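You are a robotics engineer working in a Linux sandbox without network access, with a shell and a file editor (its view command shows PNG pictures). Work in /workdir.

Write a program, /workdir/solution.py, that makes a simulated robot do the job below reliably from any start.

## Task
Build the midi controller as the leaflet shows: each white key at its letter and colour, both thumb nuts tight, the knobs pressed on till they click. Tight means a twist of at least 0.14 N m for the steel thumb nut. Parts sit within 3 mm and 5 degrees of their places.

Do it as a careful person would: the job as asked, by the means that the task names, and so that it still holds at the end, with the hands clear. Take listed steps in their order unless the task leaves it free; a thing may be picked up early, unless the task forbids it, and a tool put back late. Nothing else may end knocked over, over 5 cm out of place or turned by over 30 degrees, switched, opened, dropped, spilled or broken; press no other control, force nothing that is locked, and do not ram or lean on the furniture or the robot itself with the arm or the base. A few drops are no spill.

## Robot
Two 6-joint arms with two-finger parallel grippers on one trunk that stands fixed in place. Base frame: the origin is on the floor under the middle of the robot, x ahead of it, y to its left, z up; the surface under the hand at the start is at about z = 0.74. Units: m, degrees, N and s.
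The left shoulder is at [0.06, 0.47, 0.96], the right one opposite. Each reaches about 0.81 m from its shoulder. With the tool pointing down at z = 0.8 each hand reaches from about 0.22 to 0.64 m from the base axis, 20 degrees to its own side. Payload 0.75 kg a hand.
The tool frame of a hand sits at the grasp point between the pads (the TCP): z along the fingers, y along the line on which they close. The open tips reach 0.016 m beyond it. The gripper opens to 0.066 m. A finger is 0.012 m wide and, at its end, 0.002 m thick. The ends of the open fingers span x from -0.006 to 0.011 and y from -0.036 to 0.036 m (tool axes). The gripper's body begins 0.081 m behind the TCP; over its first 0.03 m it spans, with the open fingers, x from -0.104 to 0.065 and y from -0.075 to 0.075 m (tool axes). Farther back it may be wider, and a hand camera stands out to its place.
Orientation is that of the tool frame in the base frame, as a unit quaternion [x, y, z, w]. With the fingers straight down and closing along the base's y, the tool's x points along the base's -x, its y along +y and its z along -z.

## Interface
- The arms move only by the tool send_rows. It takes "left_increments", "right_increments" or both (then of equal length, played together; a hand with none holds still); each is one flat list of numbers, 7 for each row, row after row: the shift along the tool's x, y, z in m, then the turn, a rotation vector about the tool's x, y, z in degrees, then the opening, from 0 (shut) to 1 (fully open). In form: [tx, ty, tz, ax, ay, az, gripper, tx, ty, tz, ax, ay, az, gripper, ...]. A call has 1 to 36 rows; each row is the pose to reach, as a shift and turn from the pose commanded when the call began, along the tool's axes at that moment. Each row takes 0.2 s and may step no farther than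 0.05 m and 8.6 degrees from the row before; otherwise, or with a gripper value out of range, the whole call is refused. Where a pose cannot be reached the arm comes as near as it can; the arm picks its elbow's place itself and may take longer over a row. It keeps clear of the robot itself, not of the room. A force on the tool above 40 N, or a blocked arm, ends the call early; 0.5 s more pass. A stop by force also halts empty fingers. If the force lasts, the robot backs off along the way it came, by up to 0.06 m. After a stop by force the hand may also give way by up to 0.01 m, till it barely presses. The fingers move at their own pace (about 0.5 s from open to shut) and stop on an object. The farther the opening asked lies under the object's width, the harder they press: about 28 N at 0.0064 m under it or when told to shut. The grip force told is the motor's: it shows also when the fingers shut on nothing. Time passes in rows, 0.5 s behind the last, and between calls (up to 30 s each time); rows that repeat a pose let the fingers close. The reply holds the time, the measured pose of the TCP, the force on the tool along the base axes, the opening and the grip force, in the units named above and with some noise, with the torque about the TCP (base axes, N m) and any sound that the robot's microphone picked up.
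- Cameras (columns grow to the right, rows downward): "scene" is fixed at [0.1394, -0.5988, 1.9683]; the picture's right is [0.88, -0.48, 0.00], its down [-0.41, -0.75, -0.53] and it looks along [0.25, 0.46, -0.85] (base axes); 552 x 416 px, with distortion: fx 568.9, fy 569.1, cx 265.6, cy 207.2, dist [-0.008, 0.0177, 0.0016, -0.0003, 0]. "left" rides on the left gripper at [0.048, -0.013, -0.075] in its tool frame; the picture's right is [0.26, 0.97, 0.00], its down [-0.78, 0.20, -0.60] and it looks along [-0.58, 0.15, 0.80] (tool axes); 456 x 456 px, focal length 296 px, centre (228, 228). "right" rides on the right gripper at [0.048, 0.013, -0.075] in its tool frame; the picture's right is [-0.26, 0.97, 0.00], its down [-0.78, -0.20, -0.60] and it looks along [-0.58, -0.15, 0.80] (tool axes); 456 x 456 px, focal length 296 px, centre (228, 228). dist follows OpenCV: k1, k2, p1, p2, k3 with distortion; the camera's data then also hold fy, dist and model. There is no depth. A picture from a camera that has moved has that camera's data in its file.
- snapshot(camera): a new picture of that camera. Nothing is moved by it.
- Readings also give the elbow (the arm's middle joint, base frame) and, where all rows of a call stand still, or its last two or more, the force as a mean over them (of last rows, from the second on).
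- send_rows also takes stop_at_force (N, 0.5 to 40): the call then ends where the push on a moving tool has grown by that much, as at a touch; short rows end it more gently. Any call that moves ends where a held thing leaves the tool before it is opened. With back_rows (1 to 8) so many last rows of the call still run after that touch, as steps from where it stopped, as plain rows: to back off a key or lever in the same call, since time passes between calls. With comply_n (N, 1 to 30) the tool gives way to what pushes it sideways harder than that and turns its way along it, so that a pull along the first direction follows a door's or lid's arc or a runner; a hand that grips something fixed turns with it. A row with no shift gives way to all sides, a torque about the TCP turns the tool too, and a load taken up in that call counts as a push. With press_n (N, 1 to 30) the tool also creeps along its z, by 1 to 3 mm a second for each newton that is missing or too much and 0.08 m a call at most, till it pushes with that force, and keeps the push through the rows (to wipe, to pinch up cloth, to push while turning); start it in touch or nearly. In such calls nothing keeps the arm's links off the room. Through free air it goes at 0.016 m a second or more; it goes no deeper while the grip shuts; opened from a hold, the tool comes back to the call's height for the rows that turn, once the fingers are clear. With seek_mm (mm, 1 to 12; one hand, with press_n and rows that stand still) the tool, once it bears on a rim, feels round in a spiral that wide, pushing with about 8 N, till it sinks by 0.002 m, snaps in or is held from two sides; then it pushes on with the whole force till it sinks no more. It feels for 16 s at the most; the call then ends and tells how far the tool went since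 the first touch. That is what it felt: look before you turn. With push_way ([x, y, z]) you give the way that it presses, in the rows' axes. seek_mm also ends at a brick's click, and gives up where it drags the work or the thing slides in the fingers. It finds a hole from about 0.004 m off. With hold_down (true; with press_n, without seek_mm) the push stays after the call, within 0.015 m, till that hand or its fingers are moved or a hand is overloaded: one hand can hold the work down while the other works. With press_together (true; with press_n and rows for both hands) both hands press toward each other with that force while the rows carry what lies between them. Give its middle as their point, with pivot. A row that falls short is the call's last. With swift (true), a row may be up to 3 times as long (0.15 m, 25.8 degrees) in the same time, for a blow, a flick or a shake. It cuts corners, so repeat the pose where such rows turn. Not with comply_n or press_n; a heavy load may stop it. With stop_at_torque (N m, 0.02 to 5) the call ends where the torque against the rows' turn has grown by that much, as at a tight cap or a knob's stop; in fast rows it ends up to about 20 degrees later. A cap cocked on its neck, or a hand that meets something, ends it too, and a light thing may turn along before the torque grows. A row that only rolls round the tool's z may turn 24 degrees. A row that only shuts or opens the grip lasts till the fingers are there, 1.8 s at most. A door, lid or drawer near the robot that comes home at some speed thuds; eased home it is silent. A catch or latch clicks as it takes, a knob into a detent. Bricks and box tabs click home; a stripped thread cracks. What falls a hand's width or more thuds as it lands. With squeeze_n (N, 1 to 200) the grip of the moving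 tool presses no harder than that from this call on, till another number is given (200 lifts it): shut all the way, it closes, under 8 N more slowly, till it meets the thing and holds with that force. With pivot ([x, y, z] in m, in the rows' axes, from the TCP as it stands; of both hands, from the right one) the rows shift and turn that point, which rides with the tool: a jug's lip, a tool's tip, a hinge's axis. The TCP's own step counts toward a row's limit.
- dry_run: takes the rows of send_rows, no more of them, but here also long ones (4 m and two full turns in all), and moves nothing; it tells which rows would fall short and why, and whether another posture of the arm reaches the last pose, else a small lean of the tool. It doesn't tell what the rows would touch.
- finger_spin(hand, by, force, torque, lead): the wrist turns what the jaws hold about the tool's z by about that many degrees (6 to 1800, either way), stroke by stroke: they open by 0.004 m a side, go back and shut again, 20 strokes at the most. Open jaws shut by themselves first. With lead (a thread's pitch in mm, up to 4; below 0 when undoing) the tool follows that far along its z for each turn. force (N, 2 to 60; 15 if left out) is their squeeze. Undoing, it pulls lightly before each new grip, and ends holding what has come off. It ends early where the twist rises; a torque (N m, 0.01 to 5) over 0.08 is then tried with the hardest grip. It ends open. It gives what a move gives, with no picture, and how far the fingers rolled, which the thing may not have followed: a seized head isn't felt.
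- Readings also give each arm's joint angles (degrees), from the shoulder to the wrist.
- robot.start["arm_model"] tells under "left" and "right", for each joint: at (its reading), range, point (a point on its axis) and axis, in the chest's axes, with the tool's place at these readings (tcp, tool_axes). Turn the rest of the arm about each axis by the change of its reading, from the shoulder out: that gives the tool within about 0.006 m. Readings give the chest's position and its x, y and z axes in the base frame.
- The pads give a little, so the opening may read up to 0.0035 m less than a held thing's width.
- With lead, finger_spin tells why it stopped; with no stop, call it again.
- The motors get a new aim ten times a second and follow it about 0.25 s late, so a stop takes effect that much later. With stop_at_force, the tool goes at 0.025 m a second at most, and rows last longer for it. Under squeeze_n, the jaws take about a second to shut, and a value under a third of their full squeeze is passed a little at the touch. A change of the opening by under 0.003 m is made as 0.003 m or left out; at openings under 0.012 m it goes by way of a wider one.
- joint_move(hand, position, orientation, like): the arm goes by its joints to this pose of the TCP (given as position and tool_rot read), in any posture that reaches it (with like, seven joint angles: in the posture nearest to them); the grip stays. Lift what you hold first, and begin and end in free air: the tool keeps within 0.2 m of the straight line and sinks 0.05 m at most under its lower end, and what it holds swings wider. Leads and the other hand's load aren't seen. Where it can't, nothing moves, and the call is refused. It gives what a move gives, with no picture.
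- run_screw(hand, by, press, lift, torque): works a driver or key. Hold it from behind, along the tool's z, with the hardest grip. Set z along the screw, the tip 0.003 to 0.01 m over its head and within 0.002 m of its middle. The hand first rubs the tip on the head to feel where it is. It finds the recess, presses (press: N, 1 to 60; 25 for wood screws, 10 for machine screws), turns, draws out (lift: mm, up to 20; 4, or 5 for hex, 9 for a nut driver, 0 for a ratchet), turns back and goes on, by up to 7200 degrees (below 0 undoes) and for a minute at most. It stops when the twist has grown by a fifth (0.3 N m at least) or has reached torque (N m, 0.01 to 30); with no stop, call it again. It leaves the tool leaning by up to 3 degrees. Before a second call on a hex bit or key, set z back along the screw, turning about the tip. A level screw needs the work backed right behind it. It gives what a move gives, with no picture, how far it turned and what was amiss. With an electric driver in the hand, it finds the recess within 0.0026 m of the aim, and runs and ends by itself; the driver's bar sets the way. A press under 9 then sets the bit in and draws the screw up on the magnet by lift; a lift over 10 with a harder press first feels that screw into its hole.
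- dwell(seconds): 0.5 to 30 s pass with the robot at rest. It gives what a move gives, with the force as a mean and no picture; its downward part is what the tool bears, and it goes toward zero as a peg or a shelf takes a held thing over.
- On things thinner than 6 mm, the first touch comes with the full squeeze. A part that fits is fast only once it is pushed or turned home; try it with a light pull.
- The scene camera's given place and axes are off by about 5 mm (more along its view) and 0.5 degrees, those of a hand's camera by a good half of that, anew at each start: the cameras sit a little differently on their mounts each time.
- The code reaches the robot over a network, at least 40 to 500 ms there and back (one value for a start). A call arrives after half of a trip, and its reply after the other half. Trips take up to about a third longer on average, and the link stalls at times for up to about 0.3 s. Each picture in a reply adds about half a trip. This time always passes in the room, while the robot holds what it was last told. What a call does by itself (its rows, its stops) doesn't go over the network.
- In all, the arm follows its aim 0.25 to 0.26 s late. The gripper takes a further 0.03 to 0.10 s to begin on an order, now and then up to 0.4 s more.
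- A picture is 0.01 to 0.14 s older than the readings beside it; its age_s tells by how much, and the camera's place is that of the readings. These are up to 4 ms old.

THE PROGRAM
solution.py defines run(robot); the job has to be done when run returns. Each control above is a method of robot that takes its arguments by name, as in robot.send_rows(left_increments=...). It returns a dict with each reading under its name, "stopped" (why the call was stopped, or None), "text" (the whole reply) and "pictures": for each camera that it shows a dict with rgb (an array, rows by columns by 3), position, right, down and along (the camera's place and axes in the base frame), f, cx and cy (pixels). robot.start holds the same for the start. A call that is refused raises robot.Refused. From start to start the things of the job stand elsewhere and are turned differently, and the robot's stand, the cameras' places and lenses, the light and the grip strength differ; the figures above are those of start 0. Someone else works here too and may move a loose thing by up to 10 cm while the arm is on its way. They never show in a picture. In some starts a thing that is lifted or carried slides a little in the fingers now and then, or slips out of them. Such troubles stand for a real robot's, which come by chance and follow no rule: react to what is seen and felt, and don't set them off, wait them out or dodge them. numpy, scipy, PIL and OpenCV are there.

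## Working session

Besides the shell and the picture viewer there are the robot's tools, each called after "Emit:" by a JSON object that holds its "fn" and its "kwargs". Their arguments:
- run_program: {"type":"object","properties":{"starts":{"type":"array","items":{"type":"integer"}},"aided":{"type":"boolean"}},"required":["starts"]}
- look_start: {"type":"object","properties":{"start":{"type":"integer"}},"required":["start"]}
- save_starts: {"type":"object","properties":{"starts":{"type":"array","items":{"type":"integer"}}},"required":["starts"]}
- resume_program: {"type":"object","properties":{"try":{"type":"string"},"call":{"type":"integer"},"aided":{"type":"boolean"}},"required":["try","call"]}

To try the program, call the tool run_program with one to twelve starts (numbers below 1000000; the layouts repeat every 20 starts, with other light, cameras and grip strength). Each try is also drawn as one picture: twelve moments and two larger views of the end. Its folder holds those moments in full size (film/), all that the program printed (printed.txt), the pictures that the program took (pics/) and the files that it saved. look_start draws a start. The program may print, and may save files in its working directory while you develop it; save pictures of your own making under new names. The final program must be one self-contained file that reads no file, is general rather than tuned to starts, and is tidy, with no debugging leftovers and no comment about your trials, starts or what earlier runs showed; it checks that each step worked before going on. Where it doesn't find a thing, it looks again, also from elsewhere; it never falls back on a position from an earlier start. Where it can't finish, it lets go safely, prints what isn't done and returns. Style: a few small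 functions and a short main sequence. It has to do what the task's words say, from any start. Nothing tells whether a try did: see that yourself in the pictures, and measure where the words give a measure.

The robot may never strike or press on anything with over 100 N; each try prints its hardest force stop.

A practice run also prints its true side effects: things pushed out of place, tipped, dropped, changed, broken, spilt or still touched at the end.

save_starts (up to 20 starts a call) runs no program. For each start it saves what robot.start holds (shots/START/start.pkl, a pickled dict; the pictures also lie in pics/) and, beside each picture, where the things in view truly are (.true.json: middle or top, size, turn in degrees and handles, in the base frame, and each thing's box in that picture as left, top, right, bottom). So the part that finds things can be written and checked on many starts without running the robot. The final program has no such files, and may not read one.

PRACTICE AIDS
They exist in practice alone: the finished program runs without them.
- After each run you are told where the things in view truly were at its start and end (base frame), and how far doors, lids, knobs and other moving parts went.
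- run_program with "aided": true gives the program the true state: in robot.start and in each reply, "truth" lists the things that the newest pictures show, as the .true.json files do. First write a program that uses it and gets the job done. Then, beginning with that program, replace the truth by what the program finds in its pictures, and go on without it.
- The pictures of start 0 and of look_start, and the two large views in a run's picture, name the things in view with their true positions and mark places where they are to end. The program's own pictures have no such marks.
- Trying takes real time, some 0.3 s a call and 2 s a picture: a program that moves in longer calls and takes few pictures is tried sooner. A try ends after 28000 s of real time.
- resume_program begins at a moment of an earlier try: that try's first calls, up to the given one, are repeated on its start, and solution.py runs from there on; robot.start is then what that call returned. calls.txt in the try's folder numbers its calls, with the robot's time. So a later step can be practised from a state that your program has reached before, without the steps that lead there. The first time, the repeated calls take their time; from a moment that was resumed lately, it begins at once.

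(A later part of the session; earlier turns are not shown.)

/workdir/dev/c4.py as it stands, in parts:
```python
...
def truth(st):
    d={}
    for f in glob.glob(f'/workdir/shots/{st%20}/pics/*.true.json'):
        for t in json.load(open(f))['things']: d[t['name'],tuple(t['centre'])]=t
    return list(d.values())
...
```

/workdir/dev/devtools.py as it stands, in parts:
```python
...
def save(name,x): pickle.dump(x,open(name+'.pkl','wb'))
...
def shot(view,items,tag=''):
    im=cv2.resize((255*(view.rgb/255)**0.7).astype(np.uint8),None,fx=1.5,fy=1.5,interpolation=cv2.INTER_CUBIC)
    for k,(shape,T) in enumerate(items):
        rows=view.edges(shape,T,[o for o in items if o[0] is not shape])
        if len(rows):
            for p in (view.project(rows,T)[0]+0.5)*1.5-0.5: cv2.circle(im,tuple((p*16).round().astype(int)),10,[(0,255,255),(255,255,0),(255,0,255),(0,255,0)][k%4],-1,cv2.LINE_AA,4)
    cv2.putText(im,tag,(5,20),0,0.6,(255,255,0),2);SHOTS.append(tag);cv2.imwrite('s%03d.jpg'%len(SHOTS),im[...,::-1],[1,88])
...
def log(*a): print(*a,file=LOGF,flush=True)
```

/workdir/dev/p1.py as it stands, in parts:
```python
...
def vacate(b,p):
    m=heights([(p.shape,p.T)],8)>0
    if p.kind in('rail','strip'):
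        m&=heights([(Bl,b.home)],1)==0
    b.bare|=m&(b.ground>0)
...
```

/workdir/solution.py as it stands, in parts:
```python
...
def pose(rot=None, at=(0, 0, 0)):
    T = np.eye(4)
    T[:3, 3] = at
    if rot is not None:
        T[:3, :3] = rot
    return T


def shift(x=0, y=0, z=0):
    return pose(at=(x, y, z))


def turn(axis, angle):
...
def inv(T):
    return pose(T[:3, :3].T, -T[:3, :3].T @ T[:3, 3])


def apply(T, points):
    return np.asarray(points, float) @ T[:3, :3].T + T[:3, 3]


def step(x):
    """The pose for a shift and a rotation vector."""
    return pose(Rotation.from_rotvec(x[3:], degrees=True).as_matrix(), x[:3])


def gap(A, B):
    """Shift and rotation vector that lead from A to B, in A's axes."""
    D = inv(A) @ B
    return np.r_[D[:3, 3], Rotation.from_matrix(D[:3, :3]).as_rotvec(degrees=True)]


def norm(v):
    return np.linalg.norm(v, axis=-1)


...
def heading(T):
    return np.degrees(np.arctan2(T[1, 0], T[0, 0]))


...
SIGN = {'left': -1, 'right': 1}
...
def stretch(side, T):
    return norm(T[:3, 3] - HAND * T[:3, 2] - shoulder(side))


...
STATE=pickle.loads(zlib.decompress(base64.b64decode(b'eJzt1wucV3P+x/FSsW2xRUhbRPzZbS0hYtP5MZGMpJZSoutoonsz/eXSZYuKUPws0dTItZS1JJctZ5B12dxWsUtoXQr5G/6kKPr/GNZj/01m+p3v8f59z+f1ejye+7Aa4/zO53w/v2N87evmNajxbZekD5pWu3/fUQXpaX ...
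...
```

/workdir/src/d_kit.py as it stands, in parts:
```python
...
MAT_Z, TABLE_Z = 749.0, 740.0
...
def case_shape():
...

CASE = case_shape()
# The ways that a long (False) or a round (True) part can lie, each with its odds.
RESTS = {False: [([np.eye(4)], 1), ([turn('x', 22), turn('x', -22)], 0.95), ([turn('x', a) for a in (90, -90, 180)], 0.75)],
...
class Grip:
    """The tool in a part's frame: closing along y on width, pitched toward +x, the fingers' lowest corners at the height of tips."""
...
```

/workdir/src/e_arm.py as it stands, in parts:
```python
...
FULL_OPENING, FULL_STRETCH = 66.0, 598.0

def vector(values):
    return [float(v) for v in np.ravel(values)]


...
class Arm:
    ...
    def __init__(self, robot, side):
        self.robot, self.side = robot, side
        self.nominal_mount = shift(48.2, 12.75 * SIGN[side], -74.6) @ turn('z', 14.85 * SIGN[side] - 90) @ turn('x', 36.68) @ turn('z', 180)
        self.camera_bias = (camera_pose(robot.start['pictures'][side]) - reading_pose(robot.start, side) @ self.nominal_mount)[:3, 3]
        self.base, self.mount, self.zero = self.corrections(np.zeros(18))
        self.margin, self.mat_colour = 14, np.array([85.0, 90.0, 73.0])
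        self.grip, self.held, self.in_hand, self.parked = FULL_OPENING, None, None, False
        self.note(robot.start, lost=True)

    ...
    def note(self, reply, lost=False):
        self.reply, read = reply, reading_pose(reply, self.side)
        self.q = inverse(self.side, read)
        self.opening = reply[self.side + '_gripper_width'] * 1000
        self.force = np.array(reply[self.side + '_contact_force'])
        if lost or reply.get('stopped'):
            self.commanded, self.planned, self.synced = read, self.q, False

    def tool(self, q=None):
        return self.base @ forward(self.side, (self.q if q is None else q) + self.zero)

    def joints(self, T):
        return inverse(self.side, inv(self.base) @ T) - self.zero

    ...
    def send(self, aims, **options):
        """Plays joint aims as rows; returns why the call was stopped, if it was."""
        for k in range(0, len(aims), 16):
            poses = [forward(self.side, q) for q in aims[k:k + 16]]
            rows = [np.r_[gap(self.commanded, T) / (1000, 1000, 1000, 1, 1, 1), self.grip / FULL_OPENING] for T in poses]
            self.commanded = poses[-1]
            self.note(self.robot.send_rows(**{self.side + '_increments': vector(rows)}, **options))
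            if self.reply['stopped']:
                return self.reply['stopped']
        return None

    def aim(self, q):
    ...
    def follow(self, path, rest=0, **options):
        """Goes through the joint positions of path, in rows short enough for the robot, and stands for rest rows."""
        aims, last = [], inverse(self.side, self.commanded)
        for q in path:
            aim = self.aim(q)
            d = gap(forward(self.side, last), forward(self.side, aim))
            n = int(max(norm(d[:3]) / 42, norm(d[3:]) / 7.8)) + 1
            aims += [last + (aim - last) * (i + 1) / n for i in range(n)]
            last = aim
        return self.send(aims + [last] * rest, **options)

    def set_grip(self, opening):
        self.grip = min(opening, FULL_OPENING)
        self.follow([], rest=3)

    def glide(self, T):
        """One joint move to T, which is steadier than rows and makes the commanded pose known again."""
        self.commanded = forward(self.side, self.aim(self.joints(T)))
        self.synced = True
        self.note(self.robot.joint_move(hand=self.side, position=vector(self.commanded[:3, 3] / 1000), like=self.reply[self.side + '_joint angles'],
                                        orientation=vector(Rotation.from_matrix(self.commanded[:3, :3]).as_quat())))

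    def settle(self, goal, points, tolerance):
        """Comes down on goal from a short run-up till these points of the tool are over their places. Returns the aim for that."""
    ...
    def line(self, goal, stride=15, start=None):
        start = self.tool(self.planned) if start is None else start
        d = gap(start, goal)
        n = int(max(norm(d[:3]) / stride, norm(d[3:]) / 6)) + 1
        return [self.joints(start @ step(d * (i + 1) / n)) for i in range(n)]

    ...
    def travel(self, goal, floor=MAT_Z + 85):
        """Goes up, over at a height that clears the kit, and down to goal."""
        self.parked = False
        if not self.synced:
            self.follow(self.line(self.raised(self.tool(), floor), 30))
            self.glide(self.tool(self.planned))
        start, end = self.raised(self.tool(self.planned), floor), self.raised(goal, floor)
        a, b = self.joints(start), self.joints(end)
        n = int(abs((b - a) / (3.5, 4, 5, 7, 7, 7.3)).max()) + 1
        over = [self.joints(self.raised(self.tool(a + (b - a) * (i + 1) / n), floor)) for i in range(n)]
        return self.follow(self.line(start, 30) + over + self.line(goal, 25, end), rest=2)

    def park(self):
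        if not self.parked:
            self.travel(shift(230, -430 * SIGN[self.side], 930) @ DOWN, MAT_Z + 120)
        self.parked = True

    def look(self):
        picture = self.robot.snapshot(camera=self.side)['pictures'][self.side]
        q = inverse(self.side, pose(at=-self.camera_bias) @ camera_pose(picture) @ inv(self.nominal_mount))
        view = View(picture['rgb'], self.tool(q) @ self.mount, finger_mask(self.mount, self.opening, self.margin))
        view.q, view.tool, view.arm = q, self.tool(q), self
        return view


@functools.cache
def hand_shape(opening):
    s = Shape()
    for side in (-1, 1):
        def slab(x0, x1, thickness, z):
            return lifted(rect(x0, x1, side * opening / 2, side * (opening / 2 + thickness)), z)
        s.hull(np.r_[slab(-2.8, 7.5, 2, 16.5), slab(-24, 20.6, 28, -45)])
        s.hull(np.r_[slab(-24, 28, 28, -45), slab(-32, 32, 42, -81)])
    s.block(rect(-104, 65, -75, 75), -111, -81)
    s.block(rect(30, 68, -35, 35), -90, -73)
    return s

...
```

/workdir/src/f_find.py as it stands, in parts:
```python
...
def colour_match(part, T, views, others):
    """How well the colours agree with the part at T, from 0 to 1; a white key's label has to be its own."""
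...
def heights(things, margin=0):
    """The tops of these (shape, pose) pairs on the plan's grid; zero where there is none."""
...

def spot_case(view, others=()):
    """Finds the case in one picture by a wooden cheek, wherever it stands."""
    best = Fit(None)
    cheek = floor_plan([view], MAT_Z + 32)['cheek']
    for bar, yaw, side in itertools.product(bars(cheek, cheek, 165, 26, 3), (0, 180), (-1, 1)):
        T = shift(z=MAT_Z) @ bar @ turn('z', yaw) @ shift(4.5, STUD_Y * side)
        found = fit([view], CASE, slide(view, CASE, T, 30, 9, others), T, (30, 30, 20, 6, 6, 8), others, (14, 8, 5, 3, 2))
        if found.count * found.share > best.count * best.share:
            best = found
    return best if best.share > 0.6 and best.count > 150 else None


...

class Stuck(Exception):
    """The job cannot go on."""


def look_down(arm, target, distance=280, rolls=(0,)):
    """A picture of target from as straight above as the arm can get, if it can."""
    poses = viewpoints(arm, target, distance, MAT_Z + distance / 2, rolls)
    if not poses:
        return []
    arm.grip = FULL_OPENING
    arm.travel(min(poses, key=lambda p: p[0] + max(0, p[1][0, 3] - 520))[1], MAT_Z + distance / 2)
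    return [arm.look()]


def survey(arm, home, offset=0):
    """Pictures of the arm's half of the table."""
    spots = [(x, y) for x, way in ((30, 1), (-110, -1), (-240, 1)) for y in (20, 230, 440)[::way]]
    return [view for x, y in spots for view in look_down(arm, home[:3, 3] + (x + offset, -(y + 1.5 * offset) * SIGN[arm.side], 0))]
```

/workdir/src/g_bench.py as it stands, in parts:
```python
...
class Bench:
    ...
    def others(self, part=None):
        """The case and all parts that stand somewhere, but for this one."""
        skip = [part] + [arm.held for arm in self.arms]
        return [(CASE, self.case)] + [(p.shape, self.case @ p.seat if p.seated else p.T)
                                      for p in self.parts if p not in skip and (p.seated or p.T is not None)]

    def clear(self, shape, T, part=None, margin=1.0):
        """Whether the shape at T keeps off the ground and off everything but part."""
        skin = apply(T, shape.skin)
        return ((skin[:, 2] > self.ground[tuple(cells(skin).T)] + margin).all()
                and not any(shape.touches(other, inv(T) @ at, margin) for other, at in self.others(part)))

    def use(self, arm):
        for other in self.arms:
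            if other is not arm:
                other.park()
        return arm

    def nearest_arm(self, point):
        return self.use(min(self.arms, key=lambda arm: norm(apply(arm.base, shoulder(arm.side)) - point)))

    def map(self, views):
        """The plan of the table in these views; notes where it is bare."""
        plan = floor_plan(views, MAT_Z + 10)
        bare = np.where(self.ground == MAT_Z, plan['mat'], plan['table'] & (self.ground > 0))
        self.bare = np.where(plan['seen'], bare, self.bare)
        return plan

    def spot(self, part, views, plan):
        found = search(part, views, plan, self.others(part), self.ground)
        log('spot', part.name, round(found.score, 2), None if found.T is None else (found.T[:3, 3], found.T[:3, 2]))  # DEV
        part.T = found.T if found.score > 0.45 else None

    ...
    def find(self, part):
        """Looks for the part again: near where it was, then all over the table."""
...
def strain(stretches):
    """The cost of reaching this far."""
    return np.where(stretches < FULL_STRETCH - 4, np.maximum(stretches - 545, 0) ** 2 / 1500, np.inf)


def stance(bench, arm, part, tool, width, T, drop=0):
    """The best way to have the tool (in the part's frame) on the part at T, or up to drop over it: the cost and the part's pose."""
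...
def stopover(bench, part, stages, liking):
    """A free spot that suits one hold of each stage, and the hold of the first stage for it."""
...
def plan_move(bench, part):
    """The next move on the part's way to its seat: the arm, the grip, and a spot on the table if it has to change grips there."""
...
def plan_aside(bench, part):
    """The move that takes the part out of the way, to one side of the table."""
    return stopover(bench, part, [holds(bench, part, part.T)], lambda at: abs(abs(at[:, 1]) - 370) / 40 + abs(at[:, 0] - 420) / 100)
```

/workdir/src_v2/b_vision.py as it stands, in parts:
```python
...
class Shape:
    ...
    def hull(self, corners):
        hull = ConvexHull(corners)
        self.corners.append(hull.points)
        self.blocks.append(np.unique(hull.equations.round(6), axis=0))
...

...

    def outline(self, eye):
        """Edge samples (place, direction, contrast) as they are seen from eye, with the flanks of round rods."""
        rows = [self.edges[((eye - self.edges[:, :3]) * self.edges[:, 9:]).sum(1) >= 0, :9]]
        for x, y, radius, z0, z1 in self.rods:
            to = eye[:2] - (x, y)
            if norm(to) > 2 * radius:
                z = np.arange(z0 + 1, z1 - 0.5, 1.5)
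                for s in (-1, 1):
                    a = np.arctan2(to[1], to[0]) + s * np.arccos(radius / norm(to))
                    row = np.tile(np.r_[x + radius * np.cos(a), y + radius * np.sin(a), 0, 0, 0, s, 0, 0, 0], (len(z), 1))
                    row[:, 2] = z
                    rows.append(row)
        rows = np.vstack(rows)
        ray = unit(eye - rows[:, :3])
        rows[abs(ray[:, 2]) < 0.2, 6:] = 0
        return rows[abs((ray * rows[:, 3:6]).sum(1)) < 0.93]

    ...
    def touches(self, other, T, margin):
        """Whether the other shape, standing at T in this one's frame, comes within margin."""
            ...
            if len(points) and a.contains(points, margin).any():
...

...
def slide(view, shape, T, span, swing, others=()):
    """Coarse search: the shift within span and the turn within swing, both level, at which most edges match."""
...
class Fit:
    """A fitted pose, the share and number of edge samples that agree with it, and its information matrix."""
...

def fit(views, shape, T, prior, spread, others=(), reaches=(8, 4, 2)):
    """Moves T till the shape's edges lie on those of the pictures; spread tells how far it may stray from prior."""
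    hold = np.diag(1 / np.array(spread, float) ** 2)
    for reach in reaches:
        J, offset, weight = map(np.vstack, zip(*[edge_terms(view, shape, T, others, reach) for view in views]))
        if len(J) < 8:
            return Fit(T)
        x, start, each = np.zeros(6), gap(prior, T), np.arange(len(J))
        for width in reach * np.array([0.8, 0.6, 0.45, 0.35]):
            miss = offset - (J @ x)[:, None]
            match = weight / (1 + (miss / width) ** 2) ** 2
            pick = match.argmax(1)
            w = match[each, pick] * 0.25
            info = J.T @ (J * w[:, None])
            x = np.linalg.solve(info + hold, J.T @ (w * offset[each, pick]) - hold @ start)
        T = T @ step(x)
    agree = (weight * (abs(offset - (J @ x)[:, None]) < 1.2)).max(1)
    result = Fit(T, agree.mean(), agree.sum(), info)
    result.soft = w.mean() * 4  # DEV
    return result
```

View /workdir/v/a.png

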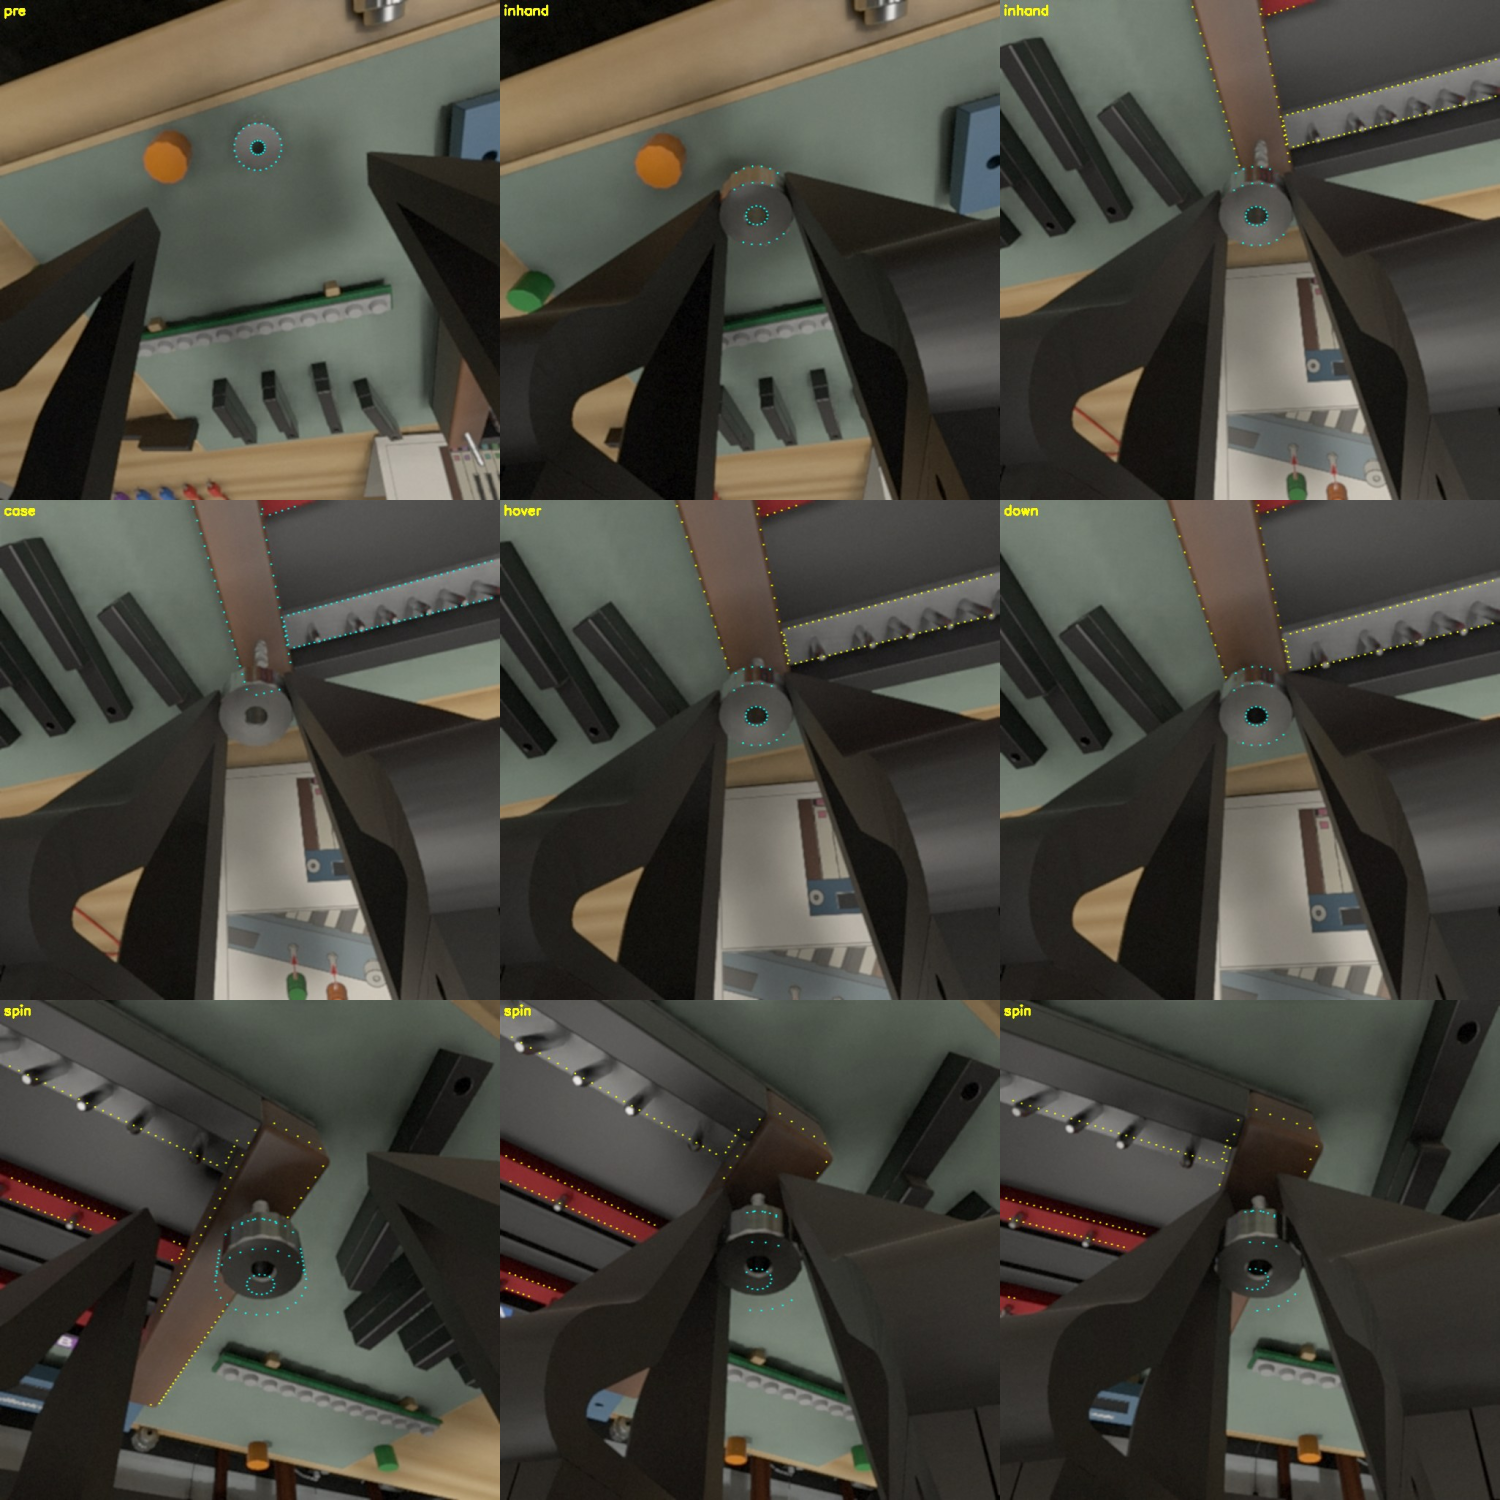

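```bash
cd /workdir; cp -r src src_v3; python3 - <<'E'
import re
def sub(f,a,b,n=1):
    s=open(f).read(); assert s.count(a)>=1,(f,a); open(f,'w').write(s.replace(a,b) if n==0 else s.replace(a,b,n))
f='src/b_vision.py'
sub(f,'''    def outline(self, eye):''','''    def join(self, other, T):
        for corners in other.corners:
            self.hull(apply(T, corners))
        place, direction, contrast, facing = np.hsplit(other.edges, 4)
        self.edges = np.r_[self.edges, np.c_[apply(T, place), direction @ T[:3, :3].T, contrast, facing @ T[:3, :3].T]]

    def outline(self, eye):''')
sub(f,'''def fit(views, shape, T, prior, spread, others=(), reaches=(8, 4, 2)):
    """Moves T till the shape's edges lie on those of the pictures; spread tells how far it may stray from prior."""
    hold = np.diag(1 / np.array(spread, float) ** 2)
''','''def fit(views, shape, T, prior, spread, others=(), reaches=(8, 4, 2), pivot=np.eye(4)):
    """Moves T till the shape's edges lie on those of the pictures; spread tells how far it may stray from prior,
    along and about the axes of pivot, a pose in the shape's frame."""
    loose = np.array([gap(pivot, step(0.01 * x) @ pivot) * 100 for x in np.eye(6)]) / spread
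    hold = loose @ loose.T
''')
f='src/d_kit.py'
sub(f,'''CASE = case_shape()
''','''@functools.cache
def assembly(parts):
    """The case with these parts in their seats."""
    s = case_shape()
    for part in parts:
        s.join(part.shape, part.seat)
    return s


CASE = case_shape()
''')
f='src/e_arm.py'
sub(f,'''def vector(values):''','''class Stuck(Exception):
    """The job cannot go on."""


class Mishap(Exception):
    """A step did not go as planned."""


def vector(values):''')
sub(f,'''            self.commanded, self.planned, self.synced = read, self.q, False
''','''            self.commanded, self.planned, self.synced = read, self.q, False
        if reply.get('stopped') and not lost:
            raise Mishap(reply['stopped'])
''')
sub(f,'''        """Plays joint aims as rows; returns why the call was stopped, if it was."""''','''        """Plays joint aims as rows."""''')
sub(f,'''            if self.reply['stopped']:
                return self.reply['stopped']
        return None
''','')
sub(f,"        return self.send(aims + [last] * rest, **options)","        self.send(aims + [last] * rest, **options)")
sub(f,"        return self.follow(self.line(start, 30) + over","        self.follow(self.line(start, 30) + over")
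sub(f,'''        self.grip, self.held, self.in_hand, self.parked = FULL_OPENING, None, None, False
''','''        self.grip, self.held, self.in_hand, self.width, self.parked = FULL_OPENING, None, None, None, False
''')
sub(f,'''    def park(self):''','''    def rise(self, height):
        self.follow(self.line(shift(z=height) @ self.tool(), 8, self.tool()))

    def park(self):''')
f='src/f_find.py'
sub(f,'''class Stuck(Exception):
    """The job cannot go on."""


''','')
sub(f,"    arm.grip = FULL_OPENING\n    arm.travel(min(poses, key=lambda p: p[0] + max","    arm.grip = 0 if arm.held else FULL_OPENING\n    arm.travel(min(poses, key=lambda p: p[0] + max")
f='src/g_bench.py'
sub(f,'''        """The case and all parts that stand somewhere, but for this one."""
        skip = [part] + [arm.held for arm in self.arms]
        return [(CASE, self.case)] + [(p.shape, self.case @ p.seat if p.seated else p.T)
                                      for p in self.parts if p not in skip and (p.seated or p.T is not None)]
''','''        """The case with what is in it, then the parts that lie about, all but this part."""
        parts = [p for p in self.parts if p is not part and all(p is not arm.held for arm in self.arms)]
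        return [(assembly(tuple(p for p in parts if p.seated)), self.case)] + [(p.shape, p.T) for p in parts if not p.seated and p.T is not None]
''')
E
cat > src/h_hands.py <<'E'
# ---------------------------------------------------------------- taking and placing

PADS = shift(2.4, 0, 12)
TIPS = [(2.4, -10, 16.5), (2.4, 10, 16.5)]


def vantage(goal):
    """A pose from which the camera shows what the fingers would have at goal."""
    return shift(z=40) @ goal @ shift(z=-30)


def see_case(bench, view, part=None):
    """Corrects the case's pose by a view of it. Returns whether it was there."""
    (shape, T), *others = bench.others(part)
    if part is not None:
        others.append((part.shape, view.tool @ view.arm.in_hand if part is view.arm.held else part.T))
    level = shift(*T[:2, 3], MAT_Z) @ turn('z', heading(T))
    for span in (0, 12):
        found = fit([view], shape, slide(view, shape, level, span, 4, others) if span else level, level, (5, 5, 1.5, 0.4, 0.4, 2), others, (10, 5, 3, 2))
        log('  case', round(found.share, 2), int(found.count), gap(T, found.T))  # DEV
        if found.share > 0.55 and found.count > 25:
            bench.case = found.T
            return True
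    return False


def locate_case(bench, arm, part=None):
    """Looks for the case from above."""
    for dy in (0, 100, -100):
        for view in look_down(arm, bench.case[:3, 3] + (0, dy, 0), 300):
            if see_case(bench, view, part):
                return
            bench.case = getattr(spot_case(view, bench.others(part)[0][0]), 'T', bench.case)
            if see_case(bench, view, part):
                return
    raise Stuck('the case is not to be seen')


def see_held(view):
    """Corrects the pose of the held part, which the pads leave free to slide and to pivot between them."""
    arm, best = view.arm, Fit(None)
    prior = view.tool @ arm.in_hand
    for x, z, pitch in sorted(itertools.product((0, -5, 5), (0, 5), (0, -7, 7)), key=norm):
        start = view.tool @ PADS @ shift(x, 0, z) @ turn('y', pitch) @ inv(PADS) @ arm.in_hand
        found = fit([view], arm.held.shape, start, start, (2, 0.4, 2, 0.7, 3, 0.5), (), (10, 5, 3, 2), inv(arm.in_hand) @ PADS)
        if found.share > best.share + 0.08 * (best.T is not None):
            best = found
        if best.share > 0.7:
            break
    log('  held', round(best.share, 2), int(best.count), None if best.T is None else gap(PADS, inv(view.tool) @ best.T @ inv(arm.in_hand) @ PADS), 'w', round(arm.opening, 1))  # DEV
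    if abs(arm.opening - arm.width) > 3.6:
        raise Mishap(f'the {arm.held.name} is no longer in the fingers')
    if best.share > 0.4:
        arm.in_hand = inv(view.tool) @ best.T
    return view.tool @ arm.in_hand


def see_part(bench, view, part, spread=(6, 6, 2, 3, 2, 6)):
    """Fits the part near where it is thought to be."""
    others = bench.others(part)
    spread = spread[:5] + (0.01,) if part.round else spread
    fits = [fit([view], part.shape, T, part.T, spread, others, (8, 4, 3, 2)) for T in (part.T, slide(view, part.shape, part.T, 8, 0.1 if part.round else 6, others))]
    found = max(fits, key=lambda found: found.share)
    found.score = found.share * min(1, found.count / 15) * colour_match(part, found.T, [view], others)
    log('  part', part.name, round(found.score, 2), round(found.share, 2), int(found.count), gap(part.T, found.T))  # DEV
    return found


def close_on(arm, goal, width):
    """Brings the fingers down round something of this width at goal and shuts them."""
    arm.grip = width + 7
    arm.follow(arm.line(shift(z=32) @ goal), rest=1)
    arm.glide(shift(z=-16) @ arm.settle(shift(z=16) @ goal, TIPS, 1.2))
    arm.set_grip(0)
    log('  grip', round(arm.opening, 1), gap(goal, arm.tool()))  # DEV
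    if abs(arm.opening - width) > 3.6:
        arm.set_grip(width + 7)
        raise Mishap('the fingers missed')


def fetch(bench, arm, part, grip):
    part.T = stance(bench, arm, part, grip.T, grip.width, part.T)[1]
    arm.grip = FULL_OPENING
    arm.travel(vantage(part.T @ grip.T))
    view = arm.look()
    found = see_part(bench, view, part)
    shot(view, [(part.shape, found.T)], 'fetch ' + part.name)  # DEV
    if found.score < 0.35:
        raise Mishap(f'the {part.name} is not where it was')
    part.T = found.T
    close_on(arm, part.T @ grip.T, grip.width)
    slip = gap(grip.T @ PADS, inv(part.T) @ arm.tool() @ PADS) * (1, 0, 1, 0, 1, 0)
    arm.held, arm.width, arm.in_hand = part, arm.opening, PADS @ inv(grip.T @ PADS @ step(slip))
    bench.vacate(part)
    arm.rise(35)


def let_go(arm):
    """Opens the fingers a little and takes them away to where the camera shows the part."""
    part, tool = arm.held, arm.tool()
    part.T, arm.held = tool @ arm.in_hand, None
    arm.set_grip(arm.width + 7)
    arm.glide(shift(z=20) @ tool)
    arm.grip = FULL_OPENING
    arm.follow(arm.line(vantage(tool)), rest=2)


def set_down(bench, arm, spot):
    part = arm.held
    spot = stance(bench, arm, part, inv(arm.in_hand), arm.width, spot, 6)[1]
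    if spot is None:
        raise Mishap(f'the {part.name} cannot be put down as it is held')
    arm.travel(shift(z=35) @ spot @ inv(arm.in_hand))
    see_held(arm.look())
    goal = spot @ inv(arm.in_hand)
    arm.glide(shift(z=-8.5) @ arm.settle(shift(z=8) @ goal, TIPS, 2.5))
    let_go(arm)
    part.T = spot
    view = arm.look()
    part.T = see_part(bench, view, part).T
    shot(view, [(part.shape, part.T)], 'down ' + part.name)  # DEV


def way_in(bench, arm, part):
    """The part's poses in the case's frame from just over its pins down to where it is let go."""
    end = stance(bench, arm, part, inv(arm.in_hand), arm.width, bench.case @ part.seat, part.drop + 3)[1]
    if end is None:
        raise Mishap(f'the {part.name} cannot be put in as it is held')
    end = inv(bench.case) @ end
    seat = shift(z=part.seat[2, 3] - end[2, 3]) @ end
    if part.kind != 'strip':
        return [shift(z=part.entry + z) @ seat for z in (2.5, -2.5)] + [end]
    low = min((-1, 1), key=lambda s: stretch(arm.side, bench.case @ seat @ turn('y', 12 * s) @ inv(arm.in_hand)))
    ways = [[seat @ shift(0.5 * s * (tilt > 5), 0, z + 94 * np.sin(np.radians(tilt))) @ turn('y', tilt * s)
             for tilt, z in ((12, 16), (12, 3), (9, 2), (6, 2), (3, 2))] + [end] for s in (low, -low)]
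    return next((way for way in ways if bench.clear(hand_shape(round(arm.width)), bench.case @ way[1] @ inv(arm.in_hand), part)), ways[0])


def lower_in(bench, arm, part, offset):
    """Lines the held part up over its seat and lowers it. Returns whether it went down."""
    arm.travel(shift(z=22) @ bench.case @ way_in(bench, arm, part)[0] @ inv(arm.in_hand), MAT_Z + 75)
    for again in (False, True):
        view = arm.look()
        see_held(view)
        if not see_case(bench, view, part):
            shot(view, [bench.others(part)[0], (part.shape, view.tool @ arm.in_hand)], 'LOST ' + part.name)  # DEV
            locate_case(bench, arm, part)
            return False
        way = [bench.case @ shift(*offset) @ T for T in way_in(bench, arm, part)]
        holes = apply(arm.in_hand, part.holes)
        miss = apply(view.tool, holes) - apply(way[0], part.holes)
        log('  miss', miss.ravel())  # DEV
        shot(view, [bench.others(part)[0], (part.shape, view.tool @ arm.in_hand)], 'hover ' + part.name)  # DEV
        if not again or norm(miss * (1, 1, 0.3)).max() > 0.7:
            aim = arm.settle(way[0] @ inv(arm.in_hand), holes, 0.55)
    trim = aim @ arm.in_hand @ inv(way[0])
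    for T in way[1:]:
        arm.glide(pose(at=apply(trim, way[0][:3, 3]) - way[0][:3, 3]) @ pose(trim[:3, :3] @ T[:3, :3], T[:3, 3]) @ inv(arm.in_hand))
        log('  sink', (apply(arm.tool(), holes) - apply(T, part.holes)).ravel(), arm.force)  # DEV
    view = arm.look()
    miss = apply(see_held(view), part.holes) - apply(way[-1], part.holes)
    log('  end', miss.ravel(), 'drop', (inv(bench.case) @ way[-1])[2, 3] - part.seat[2, 3])  # DEV
    shot(view, [bench.others(part)[0], (part.shape, view.tool @ arm.in_hand)], 'end ' + part.name)  # DEV
    return miss[:, 2].max() < 4.5


def install(bench, arm):
    part = arm.held
    for offset in ((0, 0), (0, 0), (1.2, 0), (-1.2, 0), (0, 1.2), (0, -1.2)):
        if lower_in(bench, arm, part, offset):
            break
        arm.rise(15)
    else:
        raise Mishap(f'the {part.name} does not go down')
    let_go(arm)
    inspect(bench, arm, part)


def inspect(bench, arm, part):
    """Sees whether the part is in its seat."""
    view = arm.look()
    see_case(bench, view, part)
    released, seat = part.T, bench.case @ part.seat
    fits = []
    for part.T in (seat @ turn('z', heading(inv(seat) @ released) * part.round), released):
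        fits.append(see_part(bench, view, part, (3, 3, 4, 3, 3, 2)))
    part.T = max(fits, key=lambda found: found.share).T
    miss = apply(inv(seat) @ part.T, part.holes) - part.holes
    part.seated = max(found.share for found in fits) > 0.45 and abs(miss).max() < 2.5
    log('  seated', part.seated, miss.ravel())  # DEV
    shot(view, [bench.others(part)[0], (part.shape, part.T)], 'in ' + part.name)  # DEV
E
cat > src/i_job.py <<'E'
# ---------------------------------------------------------------- the job


def recover(bench, part):
    """After a mishap: frees the hands and finds the part again, unless it is still held."""
    for arm in bench.arms:
        if arm.held and abs(arm.opening - arm.width) > 3.6:
            arm.held.T, arm.held = arm.tool() @ arm.in_hand, None
        if not arm.parked:
            arm.rise(30)
    if not any(arm.held for arm in bench.arms):
        bench.find(part)


def carry(bench, part, move):
    arm, grip, spot = move
    log('MOVE', part.name, arm.side, grip.tips, grip.pitch, grip.flip, None if spot is None else (spot[:3, 3], round(heading(spot))), 't', arm.reply['clock'])  # DEV
    fetch(bench, bench.use(arm), part, grip)
    if spot is None:
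        install(bench, arm)
    else:
        set_down(bench, arm, spot)


def next_move(bench, part):
    move = plan_move(bench, part)
    if move is None or move[2] is not None:
        target = bench.case[:3, 3] - (150, 0, 0) if move is None else move[2][:3, 3]
        bench.map(look_down(bench.nearest_arm(target) if move is None else bench.use(move[0]), target))
        move = plan_move(bench, part)
    if move is None:
        raise Stuck(f'there is no way to bring the {part.name} to its place')
    return move


def advance(bench, part):
    """One move on the part's way to its seat."""
    holder = next((arm for arm in bench.arms if arm.held), None)
    if holder:
        held = Grip((0, 0, 0), holder.width, 0, 0)
        held.T = inv(holder.in_hand)
        move = stopover(bench, holder.held, [{(holder, held): 0}], lambda at: norm(at - holder.tool()[:3, 3]) / 100)
        if move is None:
            raise Stuck(f'there is no room to put the {holder.held.name} down')
        set_down(bench, holder, move[2])
    elif part.T is None:
        bench.find(part)
    else:
        carry(bench, part, next_move(bench, part))


def persist(bench, part, action, done, tries=12):
    """Repeats an action on the part till it is done, getting over mishaps."""
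    upset = False
    for _ in range(tries):
        if done():
            return
        try:
            upset, step_due = False, recover if upset else action
            step_due(bench, part)
        except Mishap as mishap:
            log('MISHAP', mishap)  # DEV
            upset = True
    if not done():
        raise Stuck(f'the {part.name} would not go in')


def draw_case(bench):
    """Draws the case toward the robot by its front bar, so that the hands reach its back."""
    far = np.mean([(inv(arm.base) @ bench.home)[0, 3] for arm in bench.arms]) - 480
    target = bench.home @ shift(-np.clip(far, 0, 36))
    if far < 8:
        return
    rail = next(part for part in bench.parts if part.kind == 'rail')
    bar = turn('z', 90) @ shift(0, 81.15, 12)
    grips = [(arm, bar @ Grip((0, 0, 0), 12.5, pitch, flip).T, abs(pitch)) for arm in bench.arms for pitch in range(-30, 31, 6) for flip in (0, 1)]
    arm, tool, _ = min(grips, key=lambda g: g[2] / 30 + strain(stretch(g[0].side, inv(g[0].base) @ bench.case @ g[1])) + abs(g[0].joints(bench.case @ g[1])[5]) / 200)
    if rail.T is not None and (CASE.touches(rail.shape, inv(target) @ rail.T, 3) or hand_shape(19).touches(rail.shape, inv(target @ tool) @ rail.T, 1)):
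        carry(bench, rail, plan_aside(bench, rail))
    bench.use(arm).travel(vantage(bench.case @ tool))
    see_case(bench, arm.look())
    close_on(arm, bench.case @ tool, 12.5)
    for k in range(1, 5):
        arm.glide(bench.case @ step(gap(bench.case, target) * k / 4) @ tool)
        log('  pull', gap(target @ tool, arm.tool()), arm.force)  # DEV
    bench.case = arm.tool() @ inv(tool)
    arm.set_grip(18)
    arm.rise(30)
    arm.grip = FULL_OPENING
    locate_case(bench, arm)
    log('  drawn', gap(bench.home, bench.case))  # DEV
E
python3 - <<'E'
def sub(f,a,b):
    s=open(f).read(); assert a in s,(f,a); open(f,'w').write(s.replace(a,b,1))
sub('/workdir/src/g_bench.py','''    def spot(self, part, views, plan):''','''    def vacate(self, part):
        """Notes as bare the place that the part leaves, unless it lay on something."""
        corners = apply(part.T, part.corners)
        if corners[:, 2].min() < MAT_Z + 4:
            self.bare |= heights([(part.shape, part.T)], 8) > 0

    def spot(self, part, views, plan):''')
sub('/workdir/src/f_find.py','''def spot_case(view, others=()):''','''def spot_case(view, shape=CASE):''')
sub('/workdir/src/f_find.py','''found = fit([view], CASE, slide(view, CASE, T, 30, 9, others), T, (30, 30, 20, 6, 6, 8), others, (14, 8, 5, 3, 2))''','''found = fit([view], shape, slide(view, shape, T, 30, 9), T, (30, 30, 20, 6, 6, 8), (), (14, 8, 5, 3, 2))''')
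E
cat >> dev/devtools.py <<'E'

class Counted:
    """Counts calls; keeps truth."""
    def __init__(s,robot,n=0,start=None): s.robot,s.n,s.start,s.Refused,s.truth=robot,n,start or robot.start,robot.Refused,None
    def __getattr__(s,name):
        def f(**k):
            s.n+=1;r=getattr(s.robot,name)(**k)
            if name=='snapshot': s.truth=r.get('truth')
            return r
        return f
ARMKEYS='camera_bias base mount zero margin mat_colour grip in_hand width parked commanded planned synced q opening force'.split()
def checkpoint(b,tag):
    d=dict(n=b.robot.n,case=b.case,home=b.home,ground=b.ground,bare=b.bare,parts=[{k:v for k,v in vars(p).items() if k in('T','seated','absent','done')} for p in b.parts],
           arms=[{k:getattr(a,k) for k in ARMKEYS}|dict(held=a.held and b.parts.index(a.held),reply={k:v for k,v in a.reply.items() if k not in('pictures','truth','arm_model')}) for a in b.arms])
    save('ck_'+tag.replace(' ','_').replace('#','s'),d);log('CHECKPOINT',tag,b.robot.n,'cpu',round(time.process_time()))
def dev_bench(robot):
    if 'STATE' not in globals(): return Bench(Counted(robot))
    st=dict(robot.start);st['pictures']={s:dict(right=[1,0,0],down=[0,1,0],along=[0,0,1],position=[0,0,0]) for s in SIGN};st['stopped']=None
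    b=Bench(Counted(robot,STATE['n'],st))
    for k in('case','home','ground','bare'): setattr(b,k,STATE[k])
    for p,d in zip(b.parts,STATE['parts']): vars(p).update(d)
    for a,d in zip(b.arms,STATE['arms']): vars(a).update(d);a.held=None if d['held'] is None else b.parts[d['held']]
    return b
E
cat > dev/mkr.sh <<'E'
#!/bin/bash
# usage: mkr.sh run_dir_prefix checkpoint main.py ; prints the call to resume from
cd /workdir; python3 - "$1" "$2" <<'P' > /tmp/state.py
import sys,glob,pickle,zlib,base64
d=glob.glob('/workdir/runs/'+sys.argv[1])[0];raw=open(f'{d}/ck_{sys.argv[2]}.pkl','rb').read()
print('STATE=pickle.loads(zlib.decompress(base64.b64decode(%r)))'%base64.b64encode(zlib.compress(raw)))
print(d.split('/')[-1],pickle.loads(raw)['n'],file=sys.stderr)
P
cat src/[a-y]_*.py dev/devtools.py /tmp/state.py "$3" > solution.py; python3 -m py_compile solution.py
E
cat > dev/m3.py <<'E'
UPTO=4
def run(robot):
    b=dev_bench(robot)
    try:
        if b.home is None:
            b.survey();checkpoint(b,'survey')
        if not b.parts[0].seated and norm(gap(b.home,b.case))<10:
            draw_case(b);checkpoint(b,'drawn')
        for p in b.parts[:UPTO]:
            if not p.seated:
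                persist(b,p,advance,lambda:p.seated,6);checkpoint(b,p.name)
    except Stuck as e: print('STUCK',e);checkpoint(b,'stuck')
    except Exception as e:
        import traceback;print(traceback.format_exc()[-900:])
    print([p.name for p in b.parts if p.seated][-1:],b.robot.n)
E
dev/mk.sh dev/m3.py; head -5 runs/018_start2/calls.txt; tail -3 runs/018_start2/calls.txt
```

```text
1 0.8 s send_rows
2 1.7 s joint_move
3 4.5 s send_rows
4 5.4 s send_rows
5 6.3 s joint_move
125 315.3 s snapshot
126 339.9 s finger_spin
127 340.1 s snapshot
```

Emit:
{"fn": "run_program", "kwargs": {"starts": [1,2,0]}}

```text
start 1: the program ran to its end; ended at 344 s after 177 calls; force stops 0; side effects: none; picture: runs/019_start1/film.png
truly, at the start (base frame, m): contact strip middle [0.45, -0.2, 0.762], turned -90.0 degrees; low c key middle [0.567, 0.303, 0.756], turned -90.0 degrees; black key middle [0.565, -0.12, 0.761], turned -90.0 degrees; d key middle [0.402, 0.251, 0.756], turned -90.0 degrees; black key middle [0.565, -0.161, 0.761], turned -90.0 degrees; e key middle [0.567, 0.199, 0.756], turned -90.0 degrees; f key middle [0.39, 0.469, 0.747], turned -53.0 degrees; black key middle [0.565, -0.202, 0.761], turned -90.0 degrees; g key middle [0.402, 0.199, 0.756], turned -90.0 degrees; black key middle [0.565, -0.243, 0.761], turned -90.0 degrees; a key middle [0.567, 0.251, 0.756], turned -90.0 degrees; black key middle [0.433, -0.4, 0.752], turned 167.0 degrees; b key middle [0.379, 0.291, 0.756], turned -89.0 degrees; high c key middle [0.593, 0.417, 0.753], turned 50.0 degrees; control rail middle [0.367, 0.04, 0.768], turned -90.0 degrees; steel thumb nut middle [0.377, -0.112, 0.757], turned 138.0 degrees
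truly, at the end (base frame, m): contact strip middle [0.453, -0.199, 0.762], turned -89.0 degrees; low c key middle [0.567, 0.303, 0.756], turned -90.0 degrees; black key middle [0.565, -0.12, 0.761], turned -90.0 degrees; d key middle [0.402, 0.251, 0.756], turned -90.0 degrees; black key middle [0.565, -0.161, 0.761], turned -90.0 degrees; e key middle [0.567, 0.199, 0.756], turned -90.0 degrees; f key middle [0.39, 0.469, 0.747], turned -53.0 degrees; black key middle [0.565, -0.202, 0.761], turned -90.0 degrees; g key middle [0.402, 0.199, 0.756], turned -90.0 degrees; black key middle [0.565, -0.243, 0.761], turned -90.0 degrees; a key middle [0.567, 0.251, 0.756], turned -90.0 degrees; black key middle [0.433, -0.4, 0.752], turned 167.0 degrees; b key middle [0.379, 0.291, 0.756], turned -89.0 degrees; high c key middle [0.593, 0.417, 0.753], turned 51.0 degrees; control rail middle [0.367, 0.04, 0.768], turned -90.0 degrees; steel thumb nut middle [0.377, -0.112, 0.757], turned 138.0 degrees
STUCK the contact strip would not go in
[] 177

start 2: the program ran to its end; ended at 486 s after 246 calls; force stops 0; side effects: none; picture: runs/019_start2/film.png
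truly, at the start (base frame, m): contact strip middle [0.4, -0.35, 0.762], turned -90.0 degrees; low c key middle [0.517, 0.153, 0.756], turned -90.0 degrees; black key middle [0.546, -0.271, 0.761], turned -75.0 degrees; d key middle [0.352, 0.101, 0.756], turned -90.0 degrees; black key middle [0.515, -0.311, 0.761], turned -90.0 degrees; e key middle [0.517, 0.049, 0.756], turned -90.0 degrees; f key middle [0.288, 0.254, 0.755], turned -175.0 degrees; black key middle [0.515, -0.352, 0.761], turned -90.0 degrees; g key middle [0.352, 0.049, 0.756], turned -90.0 degrees; black key middle [0.515, -0.393, 0.761], turned -90.0 degrees; a key middle [0.517, 0.101, 0.756], turned -90.0 degrees; black key middle [0.529, -0.484, 0.758], turned -177.0 degrees; b key middle [0.352, 0.153, 0.756], turned -90.0 degrees; high c key middle [0.484, 0.274, 0.754], turned 9.0 degrees; control rail middle [0.317, -0.11, 0.768], turned -90.0 degrees; steel thumb nut middle [0.25, -0.251, 0.75], turned -94.0 degrees
truly, at the end (base frame, m): contact strip middle [0.451, -0.111, 0.764], turned 90.0 degrees; low c key middle [0.517, 0.153, 0.756], turned -90.0 degrees; black key middle [0.546, -0.271, 0.761], turned -76.0 degrees; d key middle [0.352, 0.101, 0.756], turned -90.0 degrees; black key middle [0.515, -0.311, 0.761], turned -90.0 degrees; e key middle [0.517, 0.049, 0.756], turned -90.0 degrees; f key middle [0.288, 0.254, 0.755], turned -175.0 degrees; black key middle [0.515, -0.352, 0.761], turned -90.0 degrees; g key middle [0.352, 0.049, 0.756], turned -90.0 degrees; black key middle [0.515, -0.393, 0.761], turned -90.0 degrees; a key middle [0.517, 0.101, 0.756], turned -90.0 degrees; black key middle [0.529, -0.484, 0.758], turned -177.0 degrees; b key middle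 [0.352, 0.153, 0.756], turned -90.0 degrees; high c key middle [0.484, 0.274, 0.754], turned 9.0 degrees; control rail middle [0.317, -0.11, 0.768], turned -90.0 degrees; steel thumb nut middle [0.25, -0.251, 0.75], turned -94.0 degrees
STUCK the contact strip is not to be found
[] 246

start 0: the program ran to its end; ended at 398 s after 178 calls; force stops 0; side effects: none; picture: runs/019_start0/film.png
truly, at the start (base frame, m): contact strip middle [0.5, -0.2, 0.762], turned -90.0 degrees; low c key middle [0.627, 0.333, 0.756], turned 92.0 degrees; black key middle [0.615, -0.12, 0.761], turned -90.0 degrees; d key middle [0.452, 0.251, 0.756], turned -90.0 degrees; black key middle [0.615, -0.161, 0.761], turned -90.0 degrees; e key middle [0.617, 0.199, 0.756], turned -90.0 degrees; f key middle [0.404, 0.462, 0.747], turned 149.0 degrees; black key middle [0.615, -0.202, 0.761], turned -90.0 degrees; g key middle [0.452, 0.199, 0.756], turned -90.0 degrees; black key middle [0.615, -0.243, 0.761], turned -90.0 degrees; a key middle [0.62, 0.282, 0.756], turned -93.0 degrees; black key middle [0.626, -0.295, 0.761], turned -60.0 degrees; b key middle [0.452, 0.303, 0.756], turned -90.0 degrees; high c key middle [0.619, 0.397, 0.754], turned 82.0 degrees; control rail middle [0.417, 0.04, 0.768], turned -90.0 degrees; steel thumb nut middle [0.459, -0.129, 0.757], turned -44.0 degrees
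truly, at the end (base frame, m): contact strip middle [0.496, -0.201, 0.762], turned -90.0 degrees; low c key middle [0.627, 0.333, 0.756], turned 93.0 degrees; black key middle [0.615, -0.12, 0.761], turned -90.0 degrees; d key middle [0.452, 0.251, 0.756], turned -90.0 degrees; black key middle [0.615, -0.161, 0.761], turned -90.0 degrees; e key middle [0.617, 0.199, 0.756], turned -90.0 degrees; f key middle [0.404, 0.462, 0.747], turned 149.0 degrees; black key middle [0.615, -0.202, 0.761], turned -90.0 degrees; g key middle [0.452, 0.199, 0.756], turned -90.0 degrees; black key middle [0.615, -0.243, 0.761], turned -90.0 degrees; a key middle [0.62, 0.282, 0.756], turned -93.0 degrees; black key middle [0.626, -0.295, 0.761], turned -60.0 degrees; b key middle [0.452, 0.303, 0.756], turned -90.0 degrees; high c key middle [0.619, 0.398, 0.754], turned 83.0 degrees; control rail middle [0.417, 0.04, 0.768], turned -90.0 degrees; steel thumb nut middle [0.459, -0.129, 0.757], turned -43.0 degrees
STUCK the contact strip would not go in
[] 178
```

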